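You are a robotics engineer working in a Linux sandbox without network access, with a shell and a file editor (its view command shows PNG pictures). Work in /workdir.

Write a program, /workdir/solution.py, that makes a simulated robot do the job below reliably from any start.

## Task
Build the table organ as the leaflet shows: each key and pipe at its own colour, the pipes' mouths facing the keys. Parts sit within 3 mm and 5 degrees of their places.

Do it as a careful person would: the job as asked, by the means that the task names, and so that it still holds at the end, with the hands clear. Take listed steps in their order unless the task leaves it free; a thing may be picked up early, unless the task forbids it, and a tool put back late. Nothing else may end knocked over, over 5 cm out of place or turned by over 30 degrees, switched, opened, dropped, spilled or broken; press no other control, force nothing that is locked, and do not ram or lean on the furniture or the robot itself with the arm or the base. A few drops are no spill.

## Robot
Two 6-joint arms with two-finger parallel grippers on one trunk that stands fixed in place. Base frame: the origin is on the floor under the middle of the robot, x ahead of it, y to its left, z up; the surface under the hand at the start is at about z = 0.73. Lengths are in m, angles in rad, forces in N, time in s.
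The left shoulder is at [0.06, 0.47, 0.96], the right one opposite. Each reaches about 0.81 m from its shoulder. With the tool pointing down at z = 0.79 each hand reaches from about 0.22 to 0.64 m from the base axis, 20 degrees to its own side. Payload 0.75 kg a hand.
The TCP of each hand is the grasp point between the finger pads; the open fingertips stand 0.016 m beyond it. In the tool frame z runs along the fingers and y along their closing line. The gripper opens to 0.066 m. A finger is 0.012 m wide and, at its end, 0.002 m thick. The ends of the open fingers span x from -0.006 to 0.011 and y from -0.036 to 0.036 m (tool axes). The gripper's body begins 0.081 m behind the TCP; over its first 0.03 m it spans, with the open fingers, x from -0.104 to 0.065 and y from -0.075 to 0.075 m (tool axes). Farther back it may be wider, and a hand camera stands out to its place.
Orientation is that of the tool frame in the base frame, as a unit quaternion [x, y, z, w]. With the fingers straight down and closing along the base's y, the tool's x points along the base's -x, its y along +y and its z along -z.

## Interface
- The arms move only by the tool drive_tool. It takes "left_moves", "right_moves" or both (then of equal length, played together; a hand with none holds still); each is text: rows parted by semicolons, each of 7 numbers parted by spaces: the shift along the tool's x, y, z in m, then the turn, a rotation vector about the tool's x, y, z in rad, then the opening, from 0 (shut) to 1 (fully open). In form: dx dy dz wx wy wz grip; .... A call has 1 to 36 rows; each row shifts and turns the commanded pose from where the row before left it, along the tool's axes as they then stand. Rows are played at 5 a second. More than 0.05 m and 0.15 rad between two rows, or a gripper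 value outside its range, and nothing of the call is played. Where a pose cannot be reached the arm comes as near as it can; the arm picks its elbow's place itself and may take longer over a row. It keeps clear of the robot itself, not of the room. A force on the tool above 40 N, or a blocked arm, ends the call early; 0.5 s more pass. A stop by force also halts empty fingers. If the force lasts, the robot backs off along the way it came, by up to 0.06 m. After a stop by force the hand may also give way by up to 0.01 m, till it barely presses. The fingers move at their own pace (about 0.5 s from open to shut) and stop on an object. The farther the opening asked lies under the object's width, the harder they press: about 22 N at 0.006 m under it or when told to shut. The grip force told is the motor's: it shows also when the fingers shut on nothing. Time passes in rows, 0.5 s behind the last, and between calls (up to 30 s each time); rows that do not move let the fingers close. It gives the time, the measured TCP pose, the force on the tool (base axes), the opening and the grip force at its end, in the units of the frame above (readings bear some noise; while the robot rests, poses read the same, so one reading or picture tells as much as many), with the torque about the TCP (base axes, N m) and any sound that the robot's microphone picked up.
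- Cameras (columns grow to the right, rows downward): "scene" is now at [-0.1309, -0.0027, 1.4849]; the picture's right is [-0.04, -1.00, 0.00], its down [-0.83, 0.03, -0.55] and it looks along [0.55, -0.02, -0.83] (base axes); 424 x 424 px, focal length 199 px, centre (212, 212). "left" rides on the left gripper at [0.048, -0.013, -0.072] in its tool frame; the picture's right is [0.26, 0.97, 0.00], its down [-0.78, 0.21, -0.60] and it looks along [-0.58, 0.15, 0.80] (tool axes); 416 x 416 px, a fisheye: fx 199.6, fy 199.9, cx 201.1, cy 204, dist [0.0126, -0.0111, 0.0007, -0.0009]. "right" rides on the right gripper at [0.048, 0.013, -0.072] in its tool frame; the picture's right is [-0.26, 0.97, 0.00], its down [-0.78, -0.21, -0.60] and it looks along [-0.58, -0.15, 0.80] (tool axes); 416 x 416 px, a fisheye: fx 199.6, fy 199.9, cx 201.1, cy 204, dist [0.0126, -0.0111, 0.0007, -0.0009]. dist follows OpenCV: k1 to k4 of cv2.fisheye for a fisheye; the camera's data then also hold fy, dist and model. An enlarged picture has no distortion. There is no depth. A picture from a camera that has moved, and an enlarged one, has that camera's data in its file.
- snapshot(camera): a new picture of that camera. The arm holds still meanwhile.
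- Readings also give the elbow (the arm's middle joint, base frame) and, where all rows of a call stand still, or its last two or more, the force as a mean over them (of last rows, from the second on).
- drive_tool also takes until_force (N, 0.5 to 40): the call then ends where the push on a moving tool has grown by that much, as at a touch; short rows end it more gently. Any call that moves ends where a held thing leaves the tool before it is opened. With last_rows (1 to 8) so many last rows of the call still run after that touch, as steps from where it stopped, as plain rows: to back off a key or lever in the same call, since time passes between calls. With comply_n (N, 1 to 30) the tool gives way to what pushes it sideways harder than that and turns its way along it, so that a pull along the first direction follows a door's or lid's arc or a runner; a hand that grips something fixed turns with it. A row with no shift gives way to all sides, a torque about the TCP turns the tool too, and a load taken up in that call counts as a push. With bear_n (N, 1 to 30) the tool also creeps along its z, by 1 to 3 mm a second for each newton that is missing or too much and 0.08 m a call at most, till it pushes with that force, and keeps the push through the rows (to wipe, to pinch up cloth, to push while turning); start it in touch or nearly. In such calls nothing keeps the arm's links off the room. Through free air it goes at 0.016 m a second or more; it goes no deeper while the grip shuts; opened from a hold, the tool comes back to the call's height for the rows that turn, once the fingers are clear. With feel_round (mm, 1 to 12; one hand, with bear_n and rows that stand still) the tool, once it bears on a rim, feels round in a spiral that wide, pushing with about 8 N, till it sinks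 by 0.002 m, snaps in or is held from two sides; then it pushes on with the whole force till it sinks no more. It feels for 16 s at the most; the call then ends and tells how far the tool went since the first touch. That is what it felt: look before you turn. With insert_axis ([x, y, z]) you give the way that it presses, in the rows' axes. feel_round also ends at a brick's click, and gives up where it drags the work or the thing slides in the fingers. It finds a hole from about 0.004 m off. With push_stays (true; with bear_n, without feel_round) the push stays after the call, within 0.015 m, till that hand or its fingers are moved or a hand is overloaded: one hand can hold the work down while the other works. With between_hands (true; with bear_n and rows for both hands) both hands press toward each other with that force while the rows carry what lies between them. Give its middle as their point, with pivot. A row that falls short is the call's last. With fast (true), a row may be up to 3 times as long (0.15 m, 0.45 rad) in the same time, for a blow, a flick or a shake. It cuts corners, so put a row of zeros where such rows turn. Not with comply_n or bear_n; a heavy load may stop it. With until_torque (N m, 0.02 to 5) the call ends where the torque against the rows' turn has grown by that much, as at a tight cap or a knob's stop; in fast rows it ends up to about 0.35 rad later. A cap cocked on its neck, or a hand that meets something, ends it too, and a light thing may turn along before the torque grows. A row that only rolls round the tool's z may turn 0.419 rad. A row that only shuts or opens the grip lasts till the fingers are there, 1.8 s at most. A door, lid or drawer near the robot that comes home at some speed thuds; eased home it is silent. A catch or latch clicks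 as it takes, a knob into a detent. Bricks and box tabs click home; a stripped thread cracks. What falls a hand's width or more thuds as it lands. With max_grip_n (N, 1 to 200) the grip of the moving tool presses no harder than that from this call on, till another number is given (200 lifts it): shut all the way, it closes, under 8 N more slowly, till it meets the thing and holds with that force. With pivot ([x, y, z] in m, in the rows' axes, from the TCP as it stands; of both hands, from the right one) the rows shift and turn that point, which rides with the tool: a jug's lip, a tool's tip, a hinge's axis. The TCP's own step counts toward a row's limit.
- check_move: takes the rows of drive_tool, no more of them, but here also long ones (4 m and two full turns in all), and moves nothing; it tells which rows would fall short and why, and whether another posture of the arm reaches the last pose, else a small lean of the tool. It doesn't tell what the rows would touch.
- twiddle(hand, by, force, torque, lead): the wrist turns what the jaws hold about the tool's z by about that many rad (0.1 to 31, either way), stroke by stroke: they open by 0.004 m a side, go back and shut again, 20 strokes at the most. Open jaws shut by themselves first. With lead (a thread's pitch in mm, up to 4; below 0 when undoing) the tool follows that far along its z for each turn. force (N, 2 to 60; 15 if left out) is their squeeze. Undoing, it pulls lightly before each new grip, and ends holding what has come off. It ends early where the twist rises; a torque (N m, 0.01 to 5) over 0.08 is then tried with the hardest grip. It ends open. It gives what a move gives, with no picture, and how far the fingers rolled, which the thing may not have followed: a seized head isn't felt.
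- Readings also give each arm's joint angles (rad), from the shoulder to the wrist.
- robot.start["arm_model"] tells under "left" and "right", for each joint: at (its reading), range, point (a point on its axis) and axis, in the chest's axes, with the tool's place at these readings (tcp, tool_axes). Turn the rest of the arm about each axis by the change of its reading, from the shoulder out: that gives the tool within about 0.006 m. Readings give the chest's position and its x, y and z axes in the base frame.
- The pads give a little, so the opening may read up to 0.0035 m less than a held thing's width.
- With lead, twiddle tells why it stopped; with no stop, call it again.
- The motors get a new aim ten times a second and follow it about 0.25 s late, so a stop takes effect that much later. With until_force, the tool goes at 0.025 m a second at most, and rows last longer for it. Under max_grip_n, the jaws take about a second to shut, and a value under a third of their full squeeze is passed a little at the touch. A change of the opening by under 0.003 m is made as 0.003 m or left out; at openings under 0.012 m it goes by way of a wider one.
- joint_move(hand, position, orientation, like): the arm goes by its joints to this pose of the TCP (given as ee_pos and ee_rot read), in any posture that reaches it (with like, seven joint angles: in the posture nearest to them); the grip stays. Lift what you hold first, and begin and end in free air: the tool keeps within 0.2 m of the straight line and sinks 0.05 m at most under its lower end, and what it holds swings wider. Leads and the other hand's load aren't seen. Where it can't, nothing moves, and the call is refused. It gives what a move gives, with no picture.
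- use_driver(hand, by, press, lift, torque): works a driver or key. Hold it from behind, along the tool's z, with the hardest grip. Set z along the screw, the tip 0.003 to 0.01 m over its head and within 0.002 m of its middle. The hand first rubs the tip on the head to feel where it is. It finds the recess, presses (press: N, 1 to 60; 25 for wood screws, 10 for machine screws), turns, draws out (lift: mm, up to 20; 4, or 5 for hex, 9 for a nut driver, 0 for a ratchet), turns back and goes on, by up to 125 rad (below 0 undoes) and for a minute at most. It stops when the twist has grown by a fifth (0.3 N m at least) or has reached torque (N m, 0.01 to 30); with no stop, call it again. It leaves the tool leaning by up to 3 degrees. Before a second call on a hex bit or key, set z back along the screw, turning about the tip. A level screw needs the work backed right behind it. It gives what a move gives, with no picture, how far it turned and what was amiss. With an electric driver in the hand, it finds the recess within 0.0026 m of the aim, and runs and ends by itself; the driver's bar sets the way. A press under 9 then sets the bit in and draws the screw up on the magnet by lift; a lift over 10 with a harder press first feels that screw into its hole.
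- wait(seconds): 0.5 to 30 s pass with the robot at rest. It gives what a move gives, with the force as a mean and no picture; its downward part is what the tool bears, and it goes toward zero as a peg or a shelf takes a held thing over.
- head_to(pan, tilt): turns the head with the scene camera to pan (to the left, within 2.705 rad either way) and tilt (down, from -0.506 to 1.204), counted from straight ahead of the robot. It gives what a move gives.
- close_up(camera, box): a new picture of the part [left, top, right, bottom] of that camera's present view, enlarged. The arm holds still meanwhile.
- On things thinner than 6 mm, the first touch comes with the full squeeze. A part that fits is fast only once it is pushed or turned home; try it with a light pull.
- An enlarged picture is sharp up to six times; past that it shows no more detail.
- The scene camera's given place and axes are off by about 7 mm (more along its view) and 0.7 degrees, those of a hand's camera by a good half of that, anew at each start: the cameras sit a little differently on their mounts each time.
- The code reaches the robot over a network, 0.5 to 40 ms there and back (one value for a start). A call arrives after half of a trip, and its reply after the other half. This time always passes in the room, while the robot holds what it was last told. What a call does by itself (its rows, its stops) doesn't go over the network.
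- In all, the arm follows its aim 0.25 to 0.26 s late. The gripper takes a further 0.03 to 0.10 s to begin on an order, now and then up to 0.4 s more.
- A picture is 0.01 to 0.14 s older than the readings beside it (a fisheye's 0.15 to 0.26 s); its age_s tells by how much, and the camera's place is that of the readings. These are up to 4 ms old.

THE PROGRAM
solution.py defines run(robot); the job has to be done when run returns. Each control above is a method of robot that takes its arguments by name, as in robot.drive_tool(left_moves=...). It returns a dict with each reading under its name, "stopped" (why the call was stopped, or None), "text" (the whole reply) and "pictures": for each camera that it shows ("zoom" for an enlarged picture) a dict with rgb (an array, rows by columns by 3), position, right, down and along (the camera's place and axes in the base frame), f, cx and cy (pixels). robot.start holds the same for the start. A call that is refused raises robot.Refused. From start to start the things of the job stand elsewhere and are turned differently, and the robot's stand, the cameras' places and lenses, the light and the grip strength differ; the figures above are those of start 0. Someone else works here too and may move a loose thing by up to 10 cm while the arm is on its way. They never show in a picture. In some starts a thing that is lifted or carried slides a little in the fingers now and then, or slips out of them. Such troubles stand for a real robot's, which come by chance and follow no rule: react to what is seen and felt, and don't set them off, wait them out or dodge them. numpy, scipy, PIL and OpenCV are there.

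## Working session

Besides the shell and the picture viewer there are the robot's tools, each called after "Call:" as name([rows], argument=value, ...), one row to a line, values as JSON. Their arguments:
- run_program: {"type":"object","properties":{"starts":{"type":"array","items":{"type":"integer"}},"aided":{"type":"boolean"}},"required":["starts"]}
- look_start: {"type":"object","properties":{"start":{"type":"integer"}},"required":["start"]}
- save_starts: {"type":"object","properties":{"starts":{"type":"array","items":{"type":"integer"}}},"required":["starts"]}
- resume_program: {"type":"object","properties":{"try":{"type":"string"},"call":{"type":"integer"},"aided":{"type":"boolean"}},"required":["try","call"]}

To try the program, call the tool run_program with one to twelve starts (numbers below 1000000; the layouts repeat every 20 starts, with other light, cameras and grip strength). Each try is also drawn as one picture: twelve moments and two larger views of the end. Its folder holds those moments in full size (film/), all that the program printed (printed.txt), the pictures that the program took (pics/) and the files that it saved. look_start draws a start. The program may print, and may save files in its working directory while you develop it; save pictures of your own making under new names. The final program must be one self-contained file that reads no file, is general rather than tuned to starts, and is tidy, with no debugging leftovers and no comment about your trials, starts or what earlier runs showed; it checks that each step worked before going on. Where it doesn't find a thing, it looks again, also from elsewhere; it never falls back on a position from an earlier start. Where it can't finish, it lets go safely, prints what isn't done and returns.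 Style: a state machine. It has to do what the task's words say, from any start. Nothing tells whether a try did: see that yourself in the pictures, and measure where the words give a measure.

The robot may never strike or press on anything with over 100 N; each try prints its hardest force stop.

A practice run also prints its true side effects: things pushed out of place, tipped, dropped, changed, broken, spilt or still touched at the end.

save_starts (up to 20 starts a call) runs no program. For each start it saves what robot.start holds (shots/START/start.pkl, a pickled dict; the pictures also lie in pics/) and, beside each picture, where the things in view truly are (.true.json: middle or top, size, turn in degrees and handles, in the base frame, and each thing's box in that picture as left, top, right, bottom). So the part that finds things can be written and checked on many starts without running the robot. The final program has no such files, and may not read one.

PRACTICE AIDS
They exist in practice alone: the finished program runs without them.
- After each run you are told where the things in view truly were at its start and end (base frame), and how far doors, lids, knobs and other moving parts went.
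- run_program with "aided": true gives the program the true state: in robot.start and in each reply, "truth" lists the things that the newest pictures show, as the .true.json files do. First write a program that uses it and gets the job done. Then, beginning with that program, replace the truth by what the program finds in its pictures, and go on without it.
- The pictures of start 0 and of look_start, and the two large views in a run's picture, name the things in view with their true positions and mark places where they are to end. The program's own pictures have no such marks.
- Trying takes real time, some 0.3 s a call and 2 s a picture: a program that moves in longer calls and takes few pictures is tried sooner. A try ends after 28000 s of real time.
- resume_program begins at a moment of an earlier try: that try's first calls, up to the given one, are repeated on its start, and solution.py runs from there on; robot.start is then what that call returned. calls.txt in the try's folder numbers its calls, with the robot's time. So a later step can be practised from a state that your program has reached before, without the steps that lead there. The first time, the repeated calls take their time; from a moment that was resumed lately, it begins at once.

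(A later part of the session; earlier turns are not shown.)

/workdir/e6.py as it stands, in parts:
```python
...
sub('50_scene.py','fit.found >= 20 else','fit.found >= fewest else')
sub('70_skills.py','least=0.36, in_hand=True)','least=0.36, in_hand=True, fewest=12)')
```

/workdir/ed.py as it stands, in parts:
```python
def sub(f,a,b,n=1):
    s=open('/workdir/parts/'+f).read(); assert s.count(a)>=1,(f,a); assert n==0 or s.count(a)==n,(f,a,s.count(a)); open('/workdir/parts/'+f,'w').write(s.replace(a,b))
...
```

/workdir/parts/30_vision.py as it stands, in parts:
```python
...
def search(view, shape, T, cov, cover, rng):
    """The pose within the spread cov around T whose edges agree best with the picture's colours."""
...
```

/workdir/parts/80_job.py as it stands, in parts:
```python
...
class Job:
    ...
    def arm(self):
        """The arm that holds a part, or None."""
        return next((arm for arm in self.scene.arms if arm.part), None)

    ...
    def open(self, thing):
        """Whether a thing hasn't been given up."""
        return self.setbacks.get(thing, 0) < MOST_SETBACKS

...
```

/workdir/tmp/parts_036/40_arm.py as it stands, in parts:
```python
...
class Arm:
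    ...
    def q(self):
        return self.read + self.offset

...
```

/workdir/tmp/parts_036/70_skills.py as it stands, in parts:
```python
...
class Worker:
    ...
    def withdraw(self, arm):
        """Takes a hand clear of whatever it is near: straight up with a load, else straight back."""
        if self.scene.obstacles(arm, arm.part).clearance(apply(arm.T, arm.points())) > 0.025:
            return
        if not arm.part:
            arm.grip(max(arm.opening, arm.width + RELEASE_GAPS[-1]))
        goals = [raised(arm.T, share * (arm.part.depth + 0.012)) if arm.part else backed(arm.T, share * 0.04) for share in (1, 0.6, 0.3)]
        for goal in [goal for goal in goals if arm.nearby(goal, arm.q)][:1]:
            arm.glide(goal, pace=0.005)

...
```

```bash
cd /workdir && cat > t68.py <<'P'
# bridge insertions that needed feeling
import glob,re
for f in sorted(glob.glob('runs/0[23]*_start*/full.txt')):
    L=open(f).read().splitlines(); part=None; seq=[]
    for l in L:
        m=re.match(r'\[\d+ \d+s\] ([a-z ]+):',l)
        if m: part=m.group(1); seq=[]
        if part not in('key rail','pipe rack'): continue
        if l.startswith('  next'): seq=[]; tip=re.search(r'tip\[ *(-?[\d.]+)',l); q=re.search(r'q\[([^]]*)\]',l)
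        m=re.match(r'   (\d+) \[([^]]*)\] \[([^]]*)\] rot',l)
        if m:
            a,b=[list(map(float,m.group(k).split())) for k in(2,3)]
            if max(a[2],b[2])<12.5 or seq: seq.append('(%.1f,%.1f|%.0f,%.0f)'%(a[0],(a[1]+b[1])/2,a[2],b[2])); z=max(a[2],b[2])
        if seq and (l.startswith('   onchest') or l.startswith('Setback')):
            if len(seq)>1 or 'BAD' in l: print(f.split('/')[1],part,tip and tip.group(1),'q2',q and q.group(1).split()[2],' '.join(seq),'=>',l[:70].strip())
            seq=[]
P
python t68.py | cut -c1-230; grep -n "def make_bridge\|def bridge\|def make_chest" -A22 parts/20_parts.py parts/25_things.py | grep -n "slot\|foot\|leg\|depth" | head
```

```text
021_start29 key rail 0. q2 1.4 (-0.1,-0.8|1,3) => onchest 593 key rail [ 1.8 -0.8  2.2  0.  -0.3 -0.1] 0.78/178 0.89/
022_start44 key rail 37. q2 1.1 (-0.2,-1.4|11,12) (0.4,0.7|19,16) (0.3,0.2|17,17) (-0.6,-0.5|-0,2) => onchest 723 key rail [-3.  -0.4  4.1  0.  -0.1 -0. ] 0.85/190 0.95/
022_start46 key rail 1. q2 0.9 (-0.5,-0.8|0,1) => onchest 944 key rail [ 3.   0.4  4.2 -0.  -0.8  0.1] 0.78/176 0.95/
022_start47 key rail -36. q2 1. (-0.6,0.1|-0,1) => onchest 609 key rail [ 3.2 -1.1  3.9  0.  -0.6 -0.1] 0.77/163 0.94/
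022_start51 pipe rack 72. q2 0.8 (-1.1,-1.6|11,12) (0.8,-0.3|18,16) (0.4,0.4|18,18) (0.0,0.1|-0,-0) => onchest 854 pipe rack [ 0.4 -0.2 -1.   0.5  0.2  0. ] 1.00/328 1.00
022_start54 key rail 36. q2 0.8 (0.7,-0.1|10,12) (-0.4,0.3|0,-0) => onchest 934 key rail [-2.2 -0.6  2.1  0.   0.1  0.2] 0.79/148 0.90/
029_start60 key rail 36. q2 1. (1.1,-0.8|11,9) (0.5,-0.4|1,-0) => onchest 617 key rail [-4.   1.1  4.5 -0.   0.4 -0.1] 0.67/135 0.96/
029_start64 pipe rack -36. q2 0.9 (1.8,-0.5|11,11) (0.1,0.9|17,17) (-0.3,0.0|15,15) (0.0,0.3|0,-0) => onchest 668 pipe rack [ 0.3  0.1  0.4 -0.2  0.1  0. ] 0.99/398 0.99
029_start66 key rail 0. q2 0.8 (0.2,-0.1|-0,0) => onchest 700 key rail [-0.9 -0.3  2.3  0.   0.8  0.2] 0.85/143 0.95/
029_start66 pipe rack -0. q2 0.7 (0.8,1.1|9,9) (0.5,0.8|-0,-0) => onchest 766 pipe rack [-0.2 -0.4  0.   0.1  0.   0. ] 1.00/412 1.00
029_start71 key rail 35. q2 0.9 (-0.2,-0.5|1,0) => onchest 847 key rail [-3.1 -0.4  4.2  0.   0.5  0. ] 0.77/163 0.89/
030_start81 key rail -36. q2 1.2 (0.9,0.9|11,9) (1.1,0.4|1,0) => onchest 744 key rail [ 3.2  0.8  4.7 -0.1 -0.1 -0. ] 0.63/143 0.90/
030_start83 key rail -37. q2 0.8 (-0.5,0.3|0,-1) => onchest 643 key rail [ 2.6 -1.2  3.4  0.  -0.7 -0.3] 0.64/136 0.89/
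030_start83 pipe rack 37. q2 0.9 (-1.0,-0.8|10,12) (1.3,1.9|19,18) (0.5,1.2|18,17) (-0.6,-0.2|13,14) (0.4,0.2|1,0) => onchest 710 pipe rack [-0.5 -0.3 -0.   0.1 -0.1 -0. ] 1.00/380 1.00
030_start85 key rail 0. q2 0.9 (-0.2,0.3|9,9) (-0.7,0.2|0,1) => onchest 537 key rail [ 2.9 -0.9  3.3  0.  -0.7 -0.1] 0.72/163 0.95/
030_start85 pipe rack 37. q2 0.9 (-0.7,0.8|9,9) (-0.3,0.6|0,0) => onchest 601 pipe rack [-0.7  0.4  0.3  0.  -0.1 -0. ] 1.00/380 1.00
030_start87 key rail -35. q2 1. (-0.5,2.3|9,10) (-0.6,0.6|1,2) => onchest 699 key rail [ 2.4 -0.7  3.6  0.  -0.8 -0.1] 0.79/161 0.91/
030_start90 key rail 1. q2 1.1 (-0.6,0.5|9,8) (0.1,0.2|-0,-1) => onchest 588 key rail [ 0.1  0.3 -0.  -0.1  0.   0.1] 0.86/140 0.90/
030_start93 key rail -0. q2 0.9 (0.5,-0.3|2,-0) => onchest 527 key rail [-1.9  0.3  3.  -0.   0.7 -0.4] 0.73/146 0.88/
030_start93 pipe rack -35. q2 0.9 (2.1,-1.1|10,12) (-0.4,0.3|17,16) (-0.6,0.7|9,8) (-0.6,0.8|0,-0) => onchest 632 pipe rack [-0.4  0.4  0.2  0.  -0.   0. ] 1.00/412 1.00
030_start95 key rail -36. q2 0.9 (0.4,-0.3|-0,1) => onchest 590 key rail [ 3.2 -0.3  4.1  0.  -0.3 -0.1] 0.76/159 0.98/
030_start96 key rail 36. q2 1.1 (0.3,-0.5|1,0) => onchest 731 key rail [-3.1 -0.3  3.7  0.   0.4  0.2] 0.71/147 0.97/
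030_start97 key rail 1. q2 1.2 (0.2,0.0|4,5) (0.5,-0.8|3,6) (-0.1,0.2|5,5) => Setback: the key rail doesn't go in.
031_start100 key rail 36. q2 0.9 (-0.3,0.6|1,-0) => onchest 633 key rail [-4.2  0.7  4.7 -0.   0.3 -0.1] 0.63/131 0.97/
031_start100 key rail -72. q2 0.8 (0.3,-1.5|10,7) (-1.6,-0.8|7,7) (-2.0,-0.2|7,7) => Setback: the key rail doesn't go in.
031_start101 key rail 35. q2 0.9 (0.7,0.8|10,9) (0.9,0.4|1,0) => onchest 638 key rail [-3.  -1.   4.3  0.   0.8  0.1] 0.71/146 0.91/
031_start103 key rail -36. q2 0.8 (-1.3,1.5|10,10) (-0.4,0.2|2,4) => onchest 676 key rail [ 2.7 -0.8  3.6  0.  -0.6 -0.1] 0.76/158 0.90/
031_start107 key rail -0. q2 0.7 (-0.6,0.5|2,1) => onchest 580 key rail [-3.4  1.1  3.6 -0.   0.6 -0.2] 0.62/137 0.94/
031_start107 pipe rack -36. q2 0.9 (-0.7,0.7|9,9) (-0.6,0.5|-0,1) => onchest 642 pipe rack [ 0.5 -0.6  0.3 -0.  -0.  -0. ] 1.00/390 1.00
031_start108 pipe rack 36. q2 1. (-0.6,0.8|8,9) (-0.4,1.0|-1,0) => onchest 606 pipe rack [ 0.3 -0.4  0.1  0.1 -0.   0. ] 1.00/422 1.00
031_start109 key rail 0. q2 1.2 (-0.0,0.7|9,8) (0.3,0.4|0,1) => onchest 727 key rail [-0.   0.1  0.1 -0.  -0.  -0.1] 0.82/185 0.89/
031_start111 key rail 36. q2 0.8 (-0.4,0.4|9,8) (0.7,0.2|2,1) => onchest 816 key rail [ 0.   0.1  0.1  0.   0.  -0.1] 0.79/137 0.83/
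031_start112 key rail -37. q2 0.9 (-0.5,0.6|9,9) (-0.8,0.2|0,1) => onchest 754 key rail [ 3.  -0.7  4.   0.  -0.7 -0.1] 0.78/163 0.91/
031_start114 key rail 36. q2 0.9 (-0.8,0.8|8,9) (-0.5,0.8|-1,-0) => onchest 845 key rail [-3.  -0.2  3.1  0.   0.5  0.2] 0.78/151 0.92/
031_start118 pipe rack 35. q2 1.5 (-1.0,-1.7|8,10) (-1.0,-0.6|-0,0) => onchest 655 pipe rack [-0.3 -0.1  0.2  0.1 -0.1  0. ] 0.99/369 0.99
032_start105 key rail -0. q2 1. (-0.3,0.1|0,1) => onchest 598 key rail [ 2.5 -0.9  3.4  0.  -0.7 -0.2] 0.66/149 0.95/
032_start106 key rail 0. q2 0.9 (0.6,-0.3|0,2) => onchest 760 key rail [ 3.9  1.   4.1 -0.  -0.8  0. ] 0.76/171 0.93/
032_start115 key rail 71. q2 1.3 (-0.2,-0.3|1,0) => onchest 651 key rail [-3.3 -0.6  4.8  0.   0.1  0.1] 0.75/145 0.93/
032_start116 key rail 1. q2 0.8 (0.7,0.1|9,9) (0.5,0.1|-0,-0) => onchest 643 key rail [ 0.  -0.3  0.1  0.1  0.  -0.1] 0.88/146 0.89/
032_start120 key rail -36. q2 0.9 (0.4,-0.1|-0,1) => onchest 657 key rail [ 4.5 -1.4  4.6  0.  -0.4 -0.1] 0.61/127 0.96/
032_start120 pipe rack -35. q2 1.2 (0.2,-0.6|0,6) (-0.4,-0.5|-0,0) => onchest 720 pipe rack [ 0.  -0.5 -0.1  0.2 -0.1  0. ] 0.98/439 0.98
032_start129 key rail 1. q2 1.2 (0.3,-0.1|0,2) => onchest 625 key rail [ 2.2 -0.1  2.8  0.  -0.5 -0.2] 0.81/185 0.91/
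032_start134 key rail 0. q2 1. (-0.6,0.7|9,9) (-0.4,0.8|-0,-0) => onchest 868 key rail [-2.6  0.1  2.8  0.   0.4  0.2] 0.81/181 0.95/
032_start138 key rail -36. q2 0.7 (0.1,-1.2|10,8) (0.1,0.9|17,20) (0.0,-1.6|12,12) (-0.2,0.7|17,19) (0.3,-2.0|13,11) (-0.4,2.1|18,20) (0.1,-0.2|14,14) (-1.3,0.2|1,-1) => onchest 587 key rail [ 0.5 -0.2  0.   0.1  0.  -0.1] 0.97/22
032_start158 key rail 36. q2 1.3 (-0.5,0.1|-1,1) => onchest 678 key rail [-2.3 -0.2  1.8 -0.  -0.3 -0. ] 0.82/187 0.92/
033_start160 key rail 37. q2 1. (0.7,-0.5|8,9) (0.5,-0.3|-0,-0) => onchest 744 key rail [-0.4  0.1 -0.2 -0.1  0.  -0.1] 0.75/156 0.67/
033_start163 key rail 36. q2 1.1 (-0.1,0.6|-0,0) => onchest 775 key rail [-3.4 -1.3  4.   0.   0.4 -0. ] 0.85/177 0.96/
033_start163 pipe rack -71. q2 0.8 (-1.6,-2.5|12,9) (0.4,1.9|17,18) (1.1,0.7|15,15) (-0.0,0.5|16,16) (0.7,0.8|9,9) (0.6,0.9|0,1) => onchest 857 pipe rack [ 0.3  0.3 -0.5 -0.2  0.1 -0. ] 1.00/320 1.00
033_start167 key rail -1. q2 0.8 (-0.3,0.1|1,0) => onchest 674 key rail [-1.9  0.7  2.9 -0.   0.7 -0.2] 0.83/186 0.96/
033_start169 key rail -1. q2 1.2 (-0.2,0.4|8,9) (0.2,0.1|1,0) => onchest 665 key rail [ 0.1 -0.2  0.1  0.1  0.  -0.1] 0.78/179 0.84/
033_start169 pipe rack -72. q2 1. (0.5,0.7|10,9) (0.2,1.5|1,0) => onchest 729 pipe rack [ 0.5  0.6  0.2 -0.1  0.   0. ] 1.00/307 1.00
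033_start171 key rail 1. q2 1. (-0.6,0.3|1,-0) => onchest 814 key rail [-2.1 -0.8  3.7  0.   0.9  0.1] 0.79/174 0.91/
033_start178 key rail 37. q2 1.1 (-0.3,0.4|-0,0) => onchest 582 key rail [-3.3 -0.5  2.6  0.   0.1 -0.2] 0.73/155 0.87/
033_start179 key rail 35. q2 1. (1.1,1.5|11,10) (0.6,0.3|1,0) => onchest 653 key rail [-1.4 -1.2  4.2  0.   0.2 -0. ] 0.69/144 0.88/
033_start179 pipe rack -36. q2 0.8 (-0.6,2.0|9,10) (-0.1,0.7|0,-0) => onchest 714 pipe rack [ 0.2 -0.4  0.3 -0.   0.1 -0. ] 1.00/387 1.00
033_start180 key rail -35. q2 0.9 (0.1,-0.2|-0,2) => onchest 627 key rail [ 3.6 -1.1  4.4  0.  -0.5 -0.1] 0.66/137 0.94/
033_start180 pipe rack -36. q2 1.2 (0.6,-0.6|9,9) (0.5,-0.4|-0,0) => onchest 686 pipe rack [-0.2 -0.   0.  -0.   0.   0. ] 1.00/419 1.00
033_start189 key rail -2. q2 1.2 (1.0,0.6|10,10) (0.3,0.1|1,0) => onchest 642 key rail [-2.3  0.7  3.  -0.   0.6 -0.2] 0.76/174 0.90/
034_start200 key rail -35. q2 0.9 (0.1,-0.1|-0,1) => onchest 609 key rail [ 4.2 -1.5  4.7  0.  -0.5 -0.2] 0.64/133 0.99/
034_start201 key rail 36. q2 0.9 (0.9,0.6|10,9) (0.9,0.3|1,0) => onchest 623 key rail [-3.3 -1.2  4.1  0.   0.6  0. ] 0.68/143 0.89/
034_start202 key rail 37. q2 1.1 (0.2,-2.8|12,12) (1.0,0.3|17,17) (0.6,0.2|16,16) (0.5,0.1|-0,-0) => onchest 720 key rail [ 0.1 -0.4  0.   0.1 -0.  -0.1] 0.86/153 0.93/
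034_start203 key rail 36. q2 1.1 (0.6,0.3|1,0) => onchest 648 key rail [-4.1 -1.4  4.4  0.1  0.4 -0. ] 0.72/150 0.95/
034_start204 key rail -37. q2 0.9 (-0.5,0.3|8,9) (-0.6,0.2|-1,0) => onchest 610 key rail [-0.1 -0.4  0.   0.1 -0.   0.1] 0.88/153 0.92/
034_start205 key rail 0. q2 0.9 (-0.6,0.3|-0,1) => onchest 526 key rail [ 2.8 -0.8  3.3  0.  -0.7 -0.1] 0.75/167 0.95/
034_start208 key rail 72. q2 1.6 (-0.5,0.9|11,0) (-0.6,-0.5|1,-0) => onchest 549 key rail [-3.5  0.3  4.  -0.  -0.  -0. ] 0.72/136 0.99/
034_start218 key rail -35. q2 1.1 (-0.4,0.3|9,9) (-3.5,0.6|2,-4) => onchest 674 key rail [ 0.3 -0.4 -0.   0.1 -0.  -0. ] 0.80/167 0.87/
035_start206 key rail -0. q2 0.8 (-1.4,-0.2|12,11) (0.4,0.6|15,17) (0.4,0.4|8,9) (0.6,0.2|-0,0) => onchest 706 key rail [-0.1  0.4  0.1 -0.1 -0.  -0.1] 0.84/137 0.91/
035_start207 key rail 36. q2 1. (-0.4,0.4|1,-0) => onchest 835 key rail [-3.1  1.2  4.2 -0.   0.7 -0.1] 0.66/136 0.94/
035_start210 key rail -0. q2 1.1 (-0.0,0.2|0,-0) => onchest 599 key rail [-2.7  0.9  3.2 -0.   0.7 -0.2] 0.74/164 0.93/
035_start210 pipe rack -0. q2 0.8 (1.3,-1.6|10,10) (0.6,2.2|16,16) (-0.8,0.7|18,17) (0.0,-0.4|15,13) (0.4,-0.6|-0,-0) => onchest 665 pipe rack [-0.4  0.4  0.  -0.1 -0.   0. ] 1.00/420 1.00
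035_start212 key rail 35. q2 0.7 (0.1,0.3|1,-0) => onchest 665 key rail [-3.2 -1.3  4.6  0.   0.2 -0. ] 0.64/147 0.94/
035_start214 key rail -2. q2 0.9 (1.4,-1.1|12,10) (0.1,-0.1|13,13) (-0.9,0.3|9,9) (-0.5,-0.2|0,-0) => onchest 815 key rail [ 0.3 -0.1 -0.1 -0.  -0.   0.1] 0.83/183 0.91/
035_start214 pipe rack 73. q2 1. (-0.3,0.2|9,9) (-0.5,0.4|0,-0) => onchest 930 pipe rack [-0.7  0.3 -0.2 -0.1 -0.  -0. ] 1.00/309 1.00
035_start215 key rail 1. q2 0.9 (-0.2,-0.1|0,-1) => onchest 640 key rail [ 0.9 -0.2  2.4 -0.  -0.9  0.1] 0.84/142 0.96/
035_start220 key rail -36. q2 1. (1.4,-1.6|9,11) (0.6,-0.3|-0,1) => onchest 778 key rail [ 3.8 -0.3  4.1  0.  -0.4 -0.1] 0.68/142 0.90/
035_start229 key rail 35. q2 1.3 (0.6,0.0|12,9) (0.6,0.1|3,0) => onchest 659 key rail [-3.7 -0.   2.   0.  -0.6  0. ] 0.79/168 0.91/
036_start207 key rail 36. q2 1. (-0.5,0.6|10,9) (-0.6,0.1|1,-0) => onchest 613 key rail [-0.4  0.  -0.1 -0.   0.   0. ] 0.83/170 0.84/
036_start221 key rail 37. q2 0.8 (4.0,-1.2|10,10) (-0.5,0.4|10,9) (0.4,0.1|-0,-0) => onchest 636 key rail [ 0.1 -0.3 -0.   0.1 -0.  -0.1] 0.85/151 0.93/
036_start222 key rail -0. q2 0.9 (0.3,0.3|9,9) (0.6,0.1|0,0) => onchest 752 key rail [ 1.1  0.8  2.  -0.  -0.8  0.2] 0.58/129 0.68/
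036_start222 pipe rack -1. q2 0.7 (0.8,0.8|9,9) (0.6,0.8|-0,-0) => onchest 822 pipe rack [-0.3 -0.4 -0.   0.1 -0.   0. ] 1.00/403 1.00
036_start223 key rail -36. q2 0.9 (0.4,-1.1|0,1) => onchest 611 key rail [ 3.3 -0.3  4.2  0.  -0.3 -0.1] 0.71/149 0.95/
036_start223 pipe rack 73. q2 0.8 (-0.2,-1.8|12,12) (-0.6,-0.7|14,14) (0.8,1.1|17,17) (-0.7,0.7|14,15) (1.0,-0.6|17,16) => Setback: the pipe rack can't be lined up.
036_start224 key rail 37. q2 0.8 (1.2,0.2|5,4) (-0.2,0.3|2,7) (-0.5,0.8|0,8) => Setback: the key rail doesn't go in.
036_start224 key rail 0. q2 0.8 (-0.8,-1.9|11,12) (0.6,0.9|16,16) (-3.4,-0.7|11,13) (2.2,1.1|18,17) (-0.2,0.7|15,14) (0.8,0.2|2,1) => onchest 780 key rail [-3.1 -1.   3.9  0.   0.8  0.1] 0.78/173 0.95/
036_start224 pipe rack -0. q2 0.8 (1.3,2.7|10,10) (0.5,0.9|-0,-0) => onchest 845 pipe rack [-0.4 -0.1 -0.   0.1 -0.1  0. ] 1.00/395 1.00
036_start225 key rail -0. q2 1. (-0.7,0.1|0,0) => onchest 593 key rail [ 2.5 -1.1  3.2  0.  -0.8 -0.1] 0.85/194 0.97/
036_start226 key rail 0. q2 0.9 (0.2,0.0|-0,1) => onchest 694 key rail [ 3.4  1.   4.1 -0.  -0.8  0. ] 0.81/180 0.96/
036_start226 pipe rack -0. q2 0.7 (-0.5,-1.2|12,10) (-0.2,-0.6|15,14) (0.1,0.7|16,16) (0.7,-0.5|16,16) (-0.2,-0.3|-0,-0) => onchest 762 pipe rack [-0.3 -0.2  0.   0.1  0.   0. ] 1.00/429 1.00
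036_start227 key rail 36. q2 1. (0.1,-0.4|0,0) => onchest 581 key rail [-2.7  0.5  3.6 -0.   0.5 -0.2] 0.84/177 0.97/
036_start228 key rail 72. q2 1. (0.3,0.2|0,0) => onchest 532 key rail [-3.7 -1.2  4.5  0.   0.  -0. ] 0.84/160 0.96/
036_start232 key rail -1. q2 0.9 (-0.5,0.2|11,8) (0.3,2.4|-4,-2) => onchest 1818 key rail [-0.2  0.   1.1  0.   1.1 -0.8] 0.69/100 0.92
1:parts/20_parts.py:159:def bridge_shape(paint, legs, height, hole=0, rounding=0.0):
4:parts/20_parts.py-162-    s.block(np.array([-164, -16, legs]) + rounding, np.array([164, 16, height]) - rounding, paint)
6:parts/20_parts.py-164-        s.block((x - 6, -16, 0.5), (x + 6, 16, legs), "teak", omit=("+z",))
13:parts/20_parts.py-171-    """The origin is the tip of the foot; the mouth faces -y."""
30:parts/25_things.py-134-    """Grasps of the chest by the wall between a slot and the end beside it."""
49:parts/25_things.py:168:def make_bridge(name, paint, legs, height, y, **finish):
51:parts/25_things.py-170-    grasps = grasps_on([((x, 0, legs - 4), (x / 80) ** 2) for x in along], Y, 32, -Z, tilts, LEANS)
54:parts/25_things.py-173-        spots = [((x, -4 * side, (legs + height) / 2), (x / 80) ** 2) for x in along]
55:parts/25_things.py-174-        spare += grasps_on(spots, Z, height - legs, -side * Y, tilts[:5], LEANS)
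58:parts/25_things.py-177-    falls.append(Rest(Rx(np.pi), height, paint, (0, 0, legs + 2), X, 304))
```

```bash
cd /workdir && python - <<'P'
exec(open('ed.py').read())
sub('70_skills.py','share * (arm.part.depth + 0.012))','share * (arm.part.depth + 0.035))')
P
./build.sh dev/debug.py dev/todo.py; cp -r parts tmp/parts_037; awk 'length>140{print FILENAME": "FNR": "length}' parts/*.py; (OMP_NUM_THREADS=1 timeout 500 python t58.py > tmp/m2.txt 2>&1 &); OMP_NUM_THREADS=1 timeout 560 python mock.py 11 2>&1 | tail -n 3 | cut -c1-200; head -n 12 t58.py; tail -n 25 tmp/m2.txt | cut -c1-200
```

```text
parts/60_planning.py: 75: 142
parts/60_planning.py: 175: 142
11:0 OK calls 1442 142s swaps 14 aside 2 ['pull [-23.  -5.]', 'pull [-23.  -5.]', 'pull [-22.  -2.]', 'pull [-22.  -2.]'] {} 
# search regression on the first two surveys
exec(open('rp.py').read())
ns=[int(n) for n in re.findall(r'survey \[(\d+)\]',TXT)][:2]; o=[]
for n in ns:
    w,v=at(n,True); sc=w.scene
    if n==ns[0]: sc.calibrated=False; sc.head_error=np.eye(4); v=sc.from_head(v.picture)
    for a in sc.arms: a.read=posture_for(a.side,[pose(DOWN,np.array(PARKING)*(1,-SIDES[a.side],1))])[1][0]-a.offset
    old={t.name:t.T for t in sc.loose()}
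    for t in sc.loose(): t.T=None
    t0=time.time(); sc.mark_deck(v); sc.search(v); t1=time.time(); sc.mark_clutter(v); bad=[]
    for t in sc.loose():
        if t.T is not None and old[t.name] is not None and np.abs(t.extent(t.T)-t.extent(old[t.name])).max()>.008: bad.append((t.name,txt(t.T),txt(old[t.name])))
Traceback (most recent call last):
  File "/workdir/t58.py", line 2, in <module>
    exec(open('rp.py').read())
    ~~~~^^^^^^^^^^^^^^^^^^^^^^
  File "<string>", line 3, in <module>
  File "<string>", line 3, in <module>
IndexError: list index out of range
```

```bash
cd /workdir && for s in 35.207 36.226 31.114 34.204 36.232 36.230; do OMP_NUM_THREADS=1 python t58.py $s 2>&1 | tail -n 2 | cut -c1-220; done
```

```text
35.207   deck 11.4 -0.4 clutter 45 6+0.2s |  deck 0.5 0.0 clutter 48 7+0.2s
36.226  [('pipe stand', ([360.0, 327.0, 730.0], [65.0, 0.0, 0.0]), ([366.0, 331.0, 722.0], [65.0, -1.0, 1.0]))] deck 5.0 1.3 clutter 54 8+0.2s |  deck -2.8 0.4 clutter 48 6+0.2s
31.114  [('chest', ([560.0, -5.0, 796.0], [156.0, 0.0, 0.0]), ([551.0, -4.0, 805.0], [156.0, 0.0, 1.0])), ('pipe rack', ([303.0, -85.0, 730.0], [-92.0, 0.0, 0.0]), ([299.0, -85.0, 737.0], [-92.0, 1.0, -0.0]))] deck 2.3 0
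34.204  [('chest', ([504.0, -16.0, 796.0], [-88.0, 0.0, 0.0]), ([511.0, -16.0, 787.0], [-88.0, 1.0, -0.0])), ('orange key', ([365.0, -391.0, 730.0], [-98.0, 0.0, 0.0]), ([370.0, -396.0, 721.0], [-98.0, -0.0, -0.0])), ('g
36.232  [('purple pipe', ([492.0, 406.0, 716.0], [-91.0, -0.0, -0.0]), ([462.0, 387.0, 752.0], [-89.0, 2.0, 1.0]))] deck -13.0 0.7 clutter 48 8+0.2s |  deck 7.0 0.0 clutter 42 5+0.2s
36.230  [('chest', ([548.0, -155.0, 796.0], [-93.0, 0.0, 0.0]), ([541.0, -153.0, 803.0], [-93.0, 0.0, -1.0])), ('key rail', ([320.0, -213.0, 730.0], [90.0, 0.0, 0.0]), ([316.0, -211.0, 737.0], [90.0, -0.0, 1.0])), ('pipe
```

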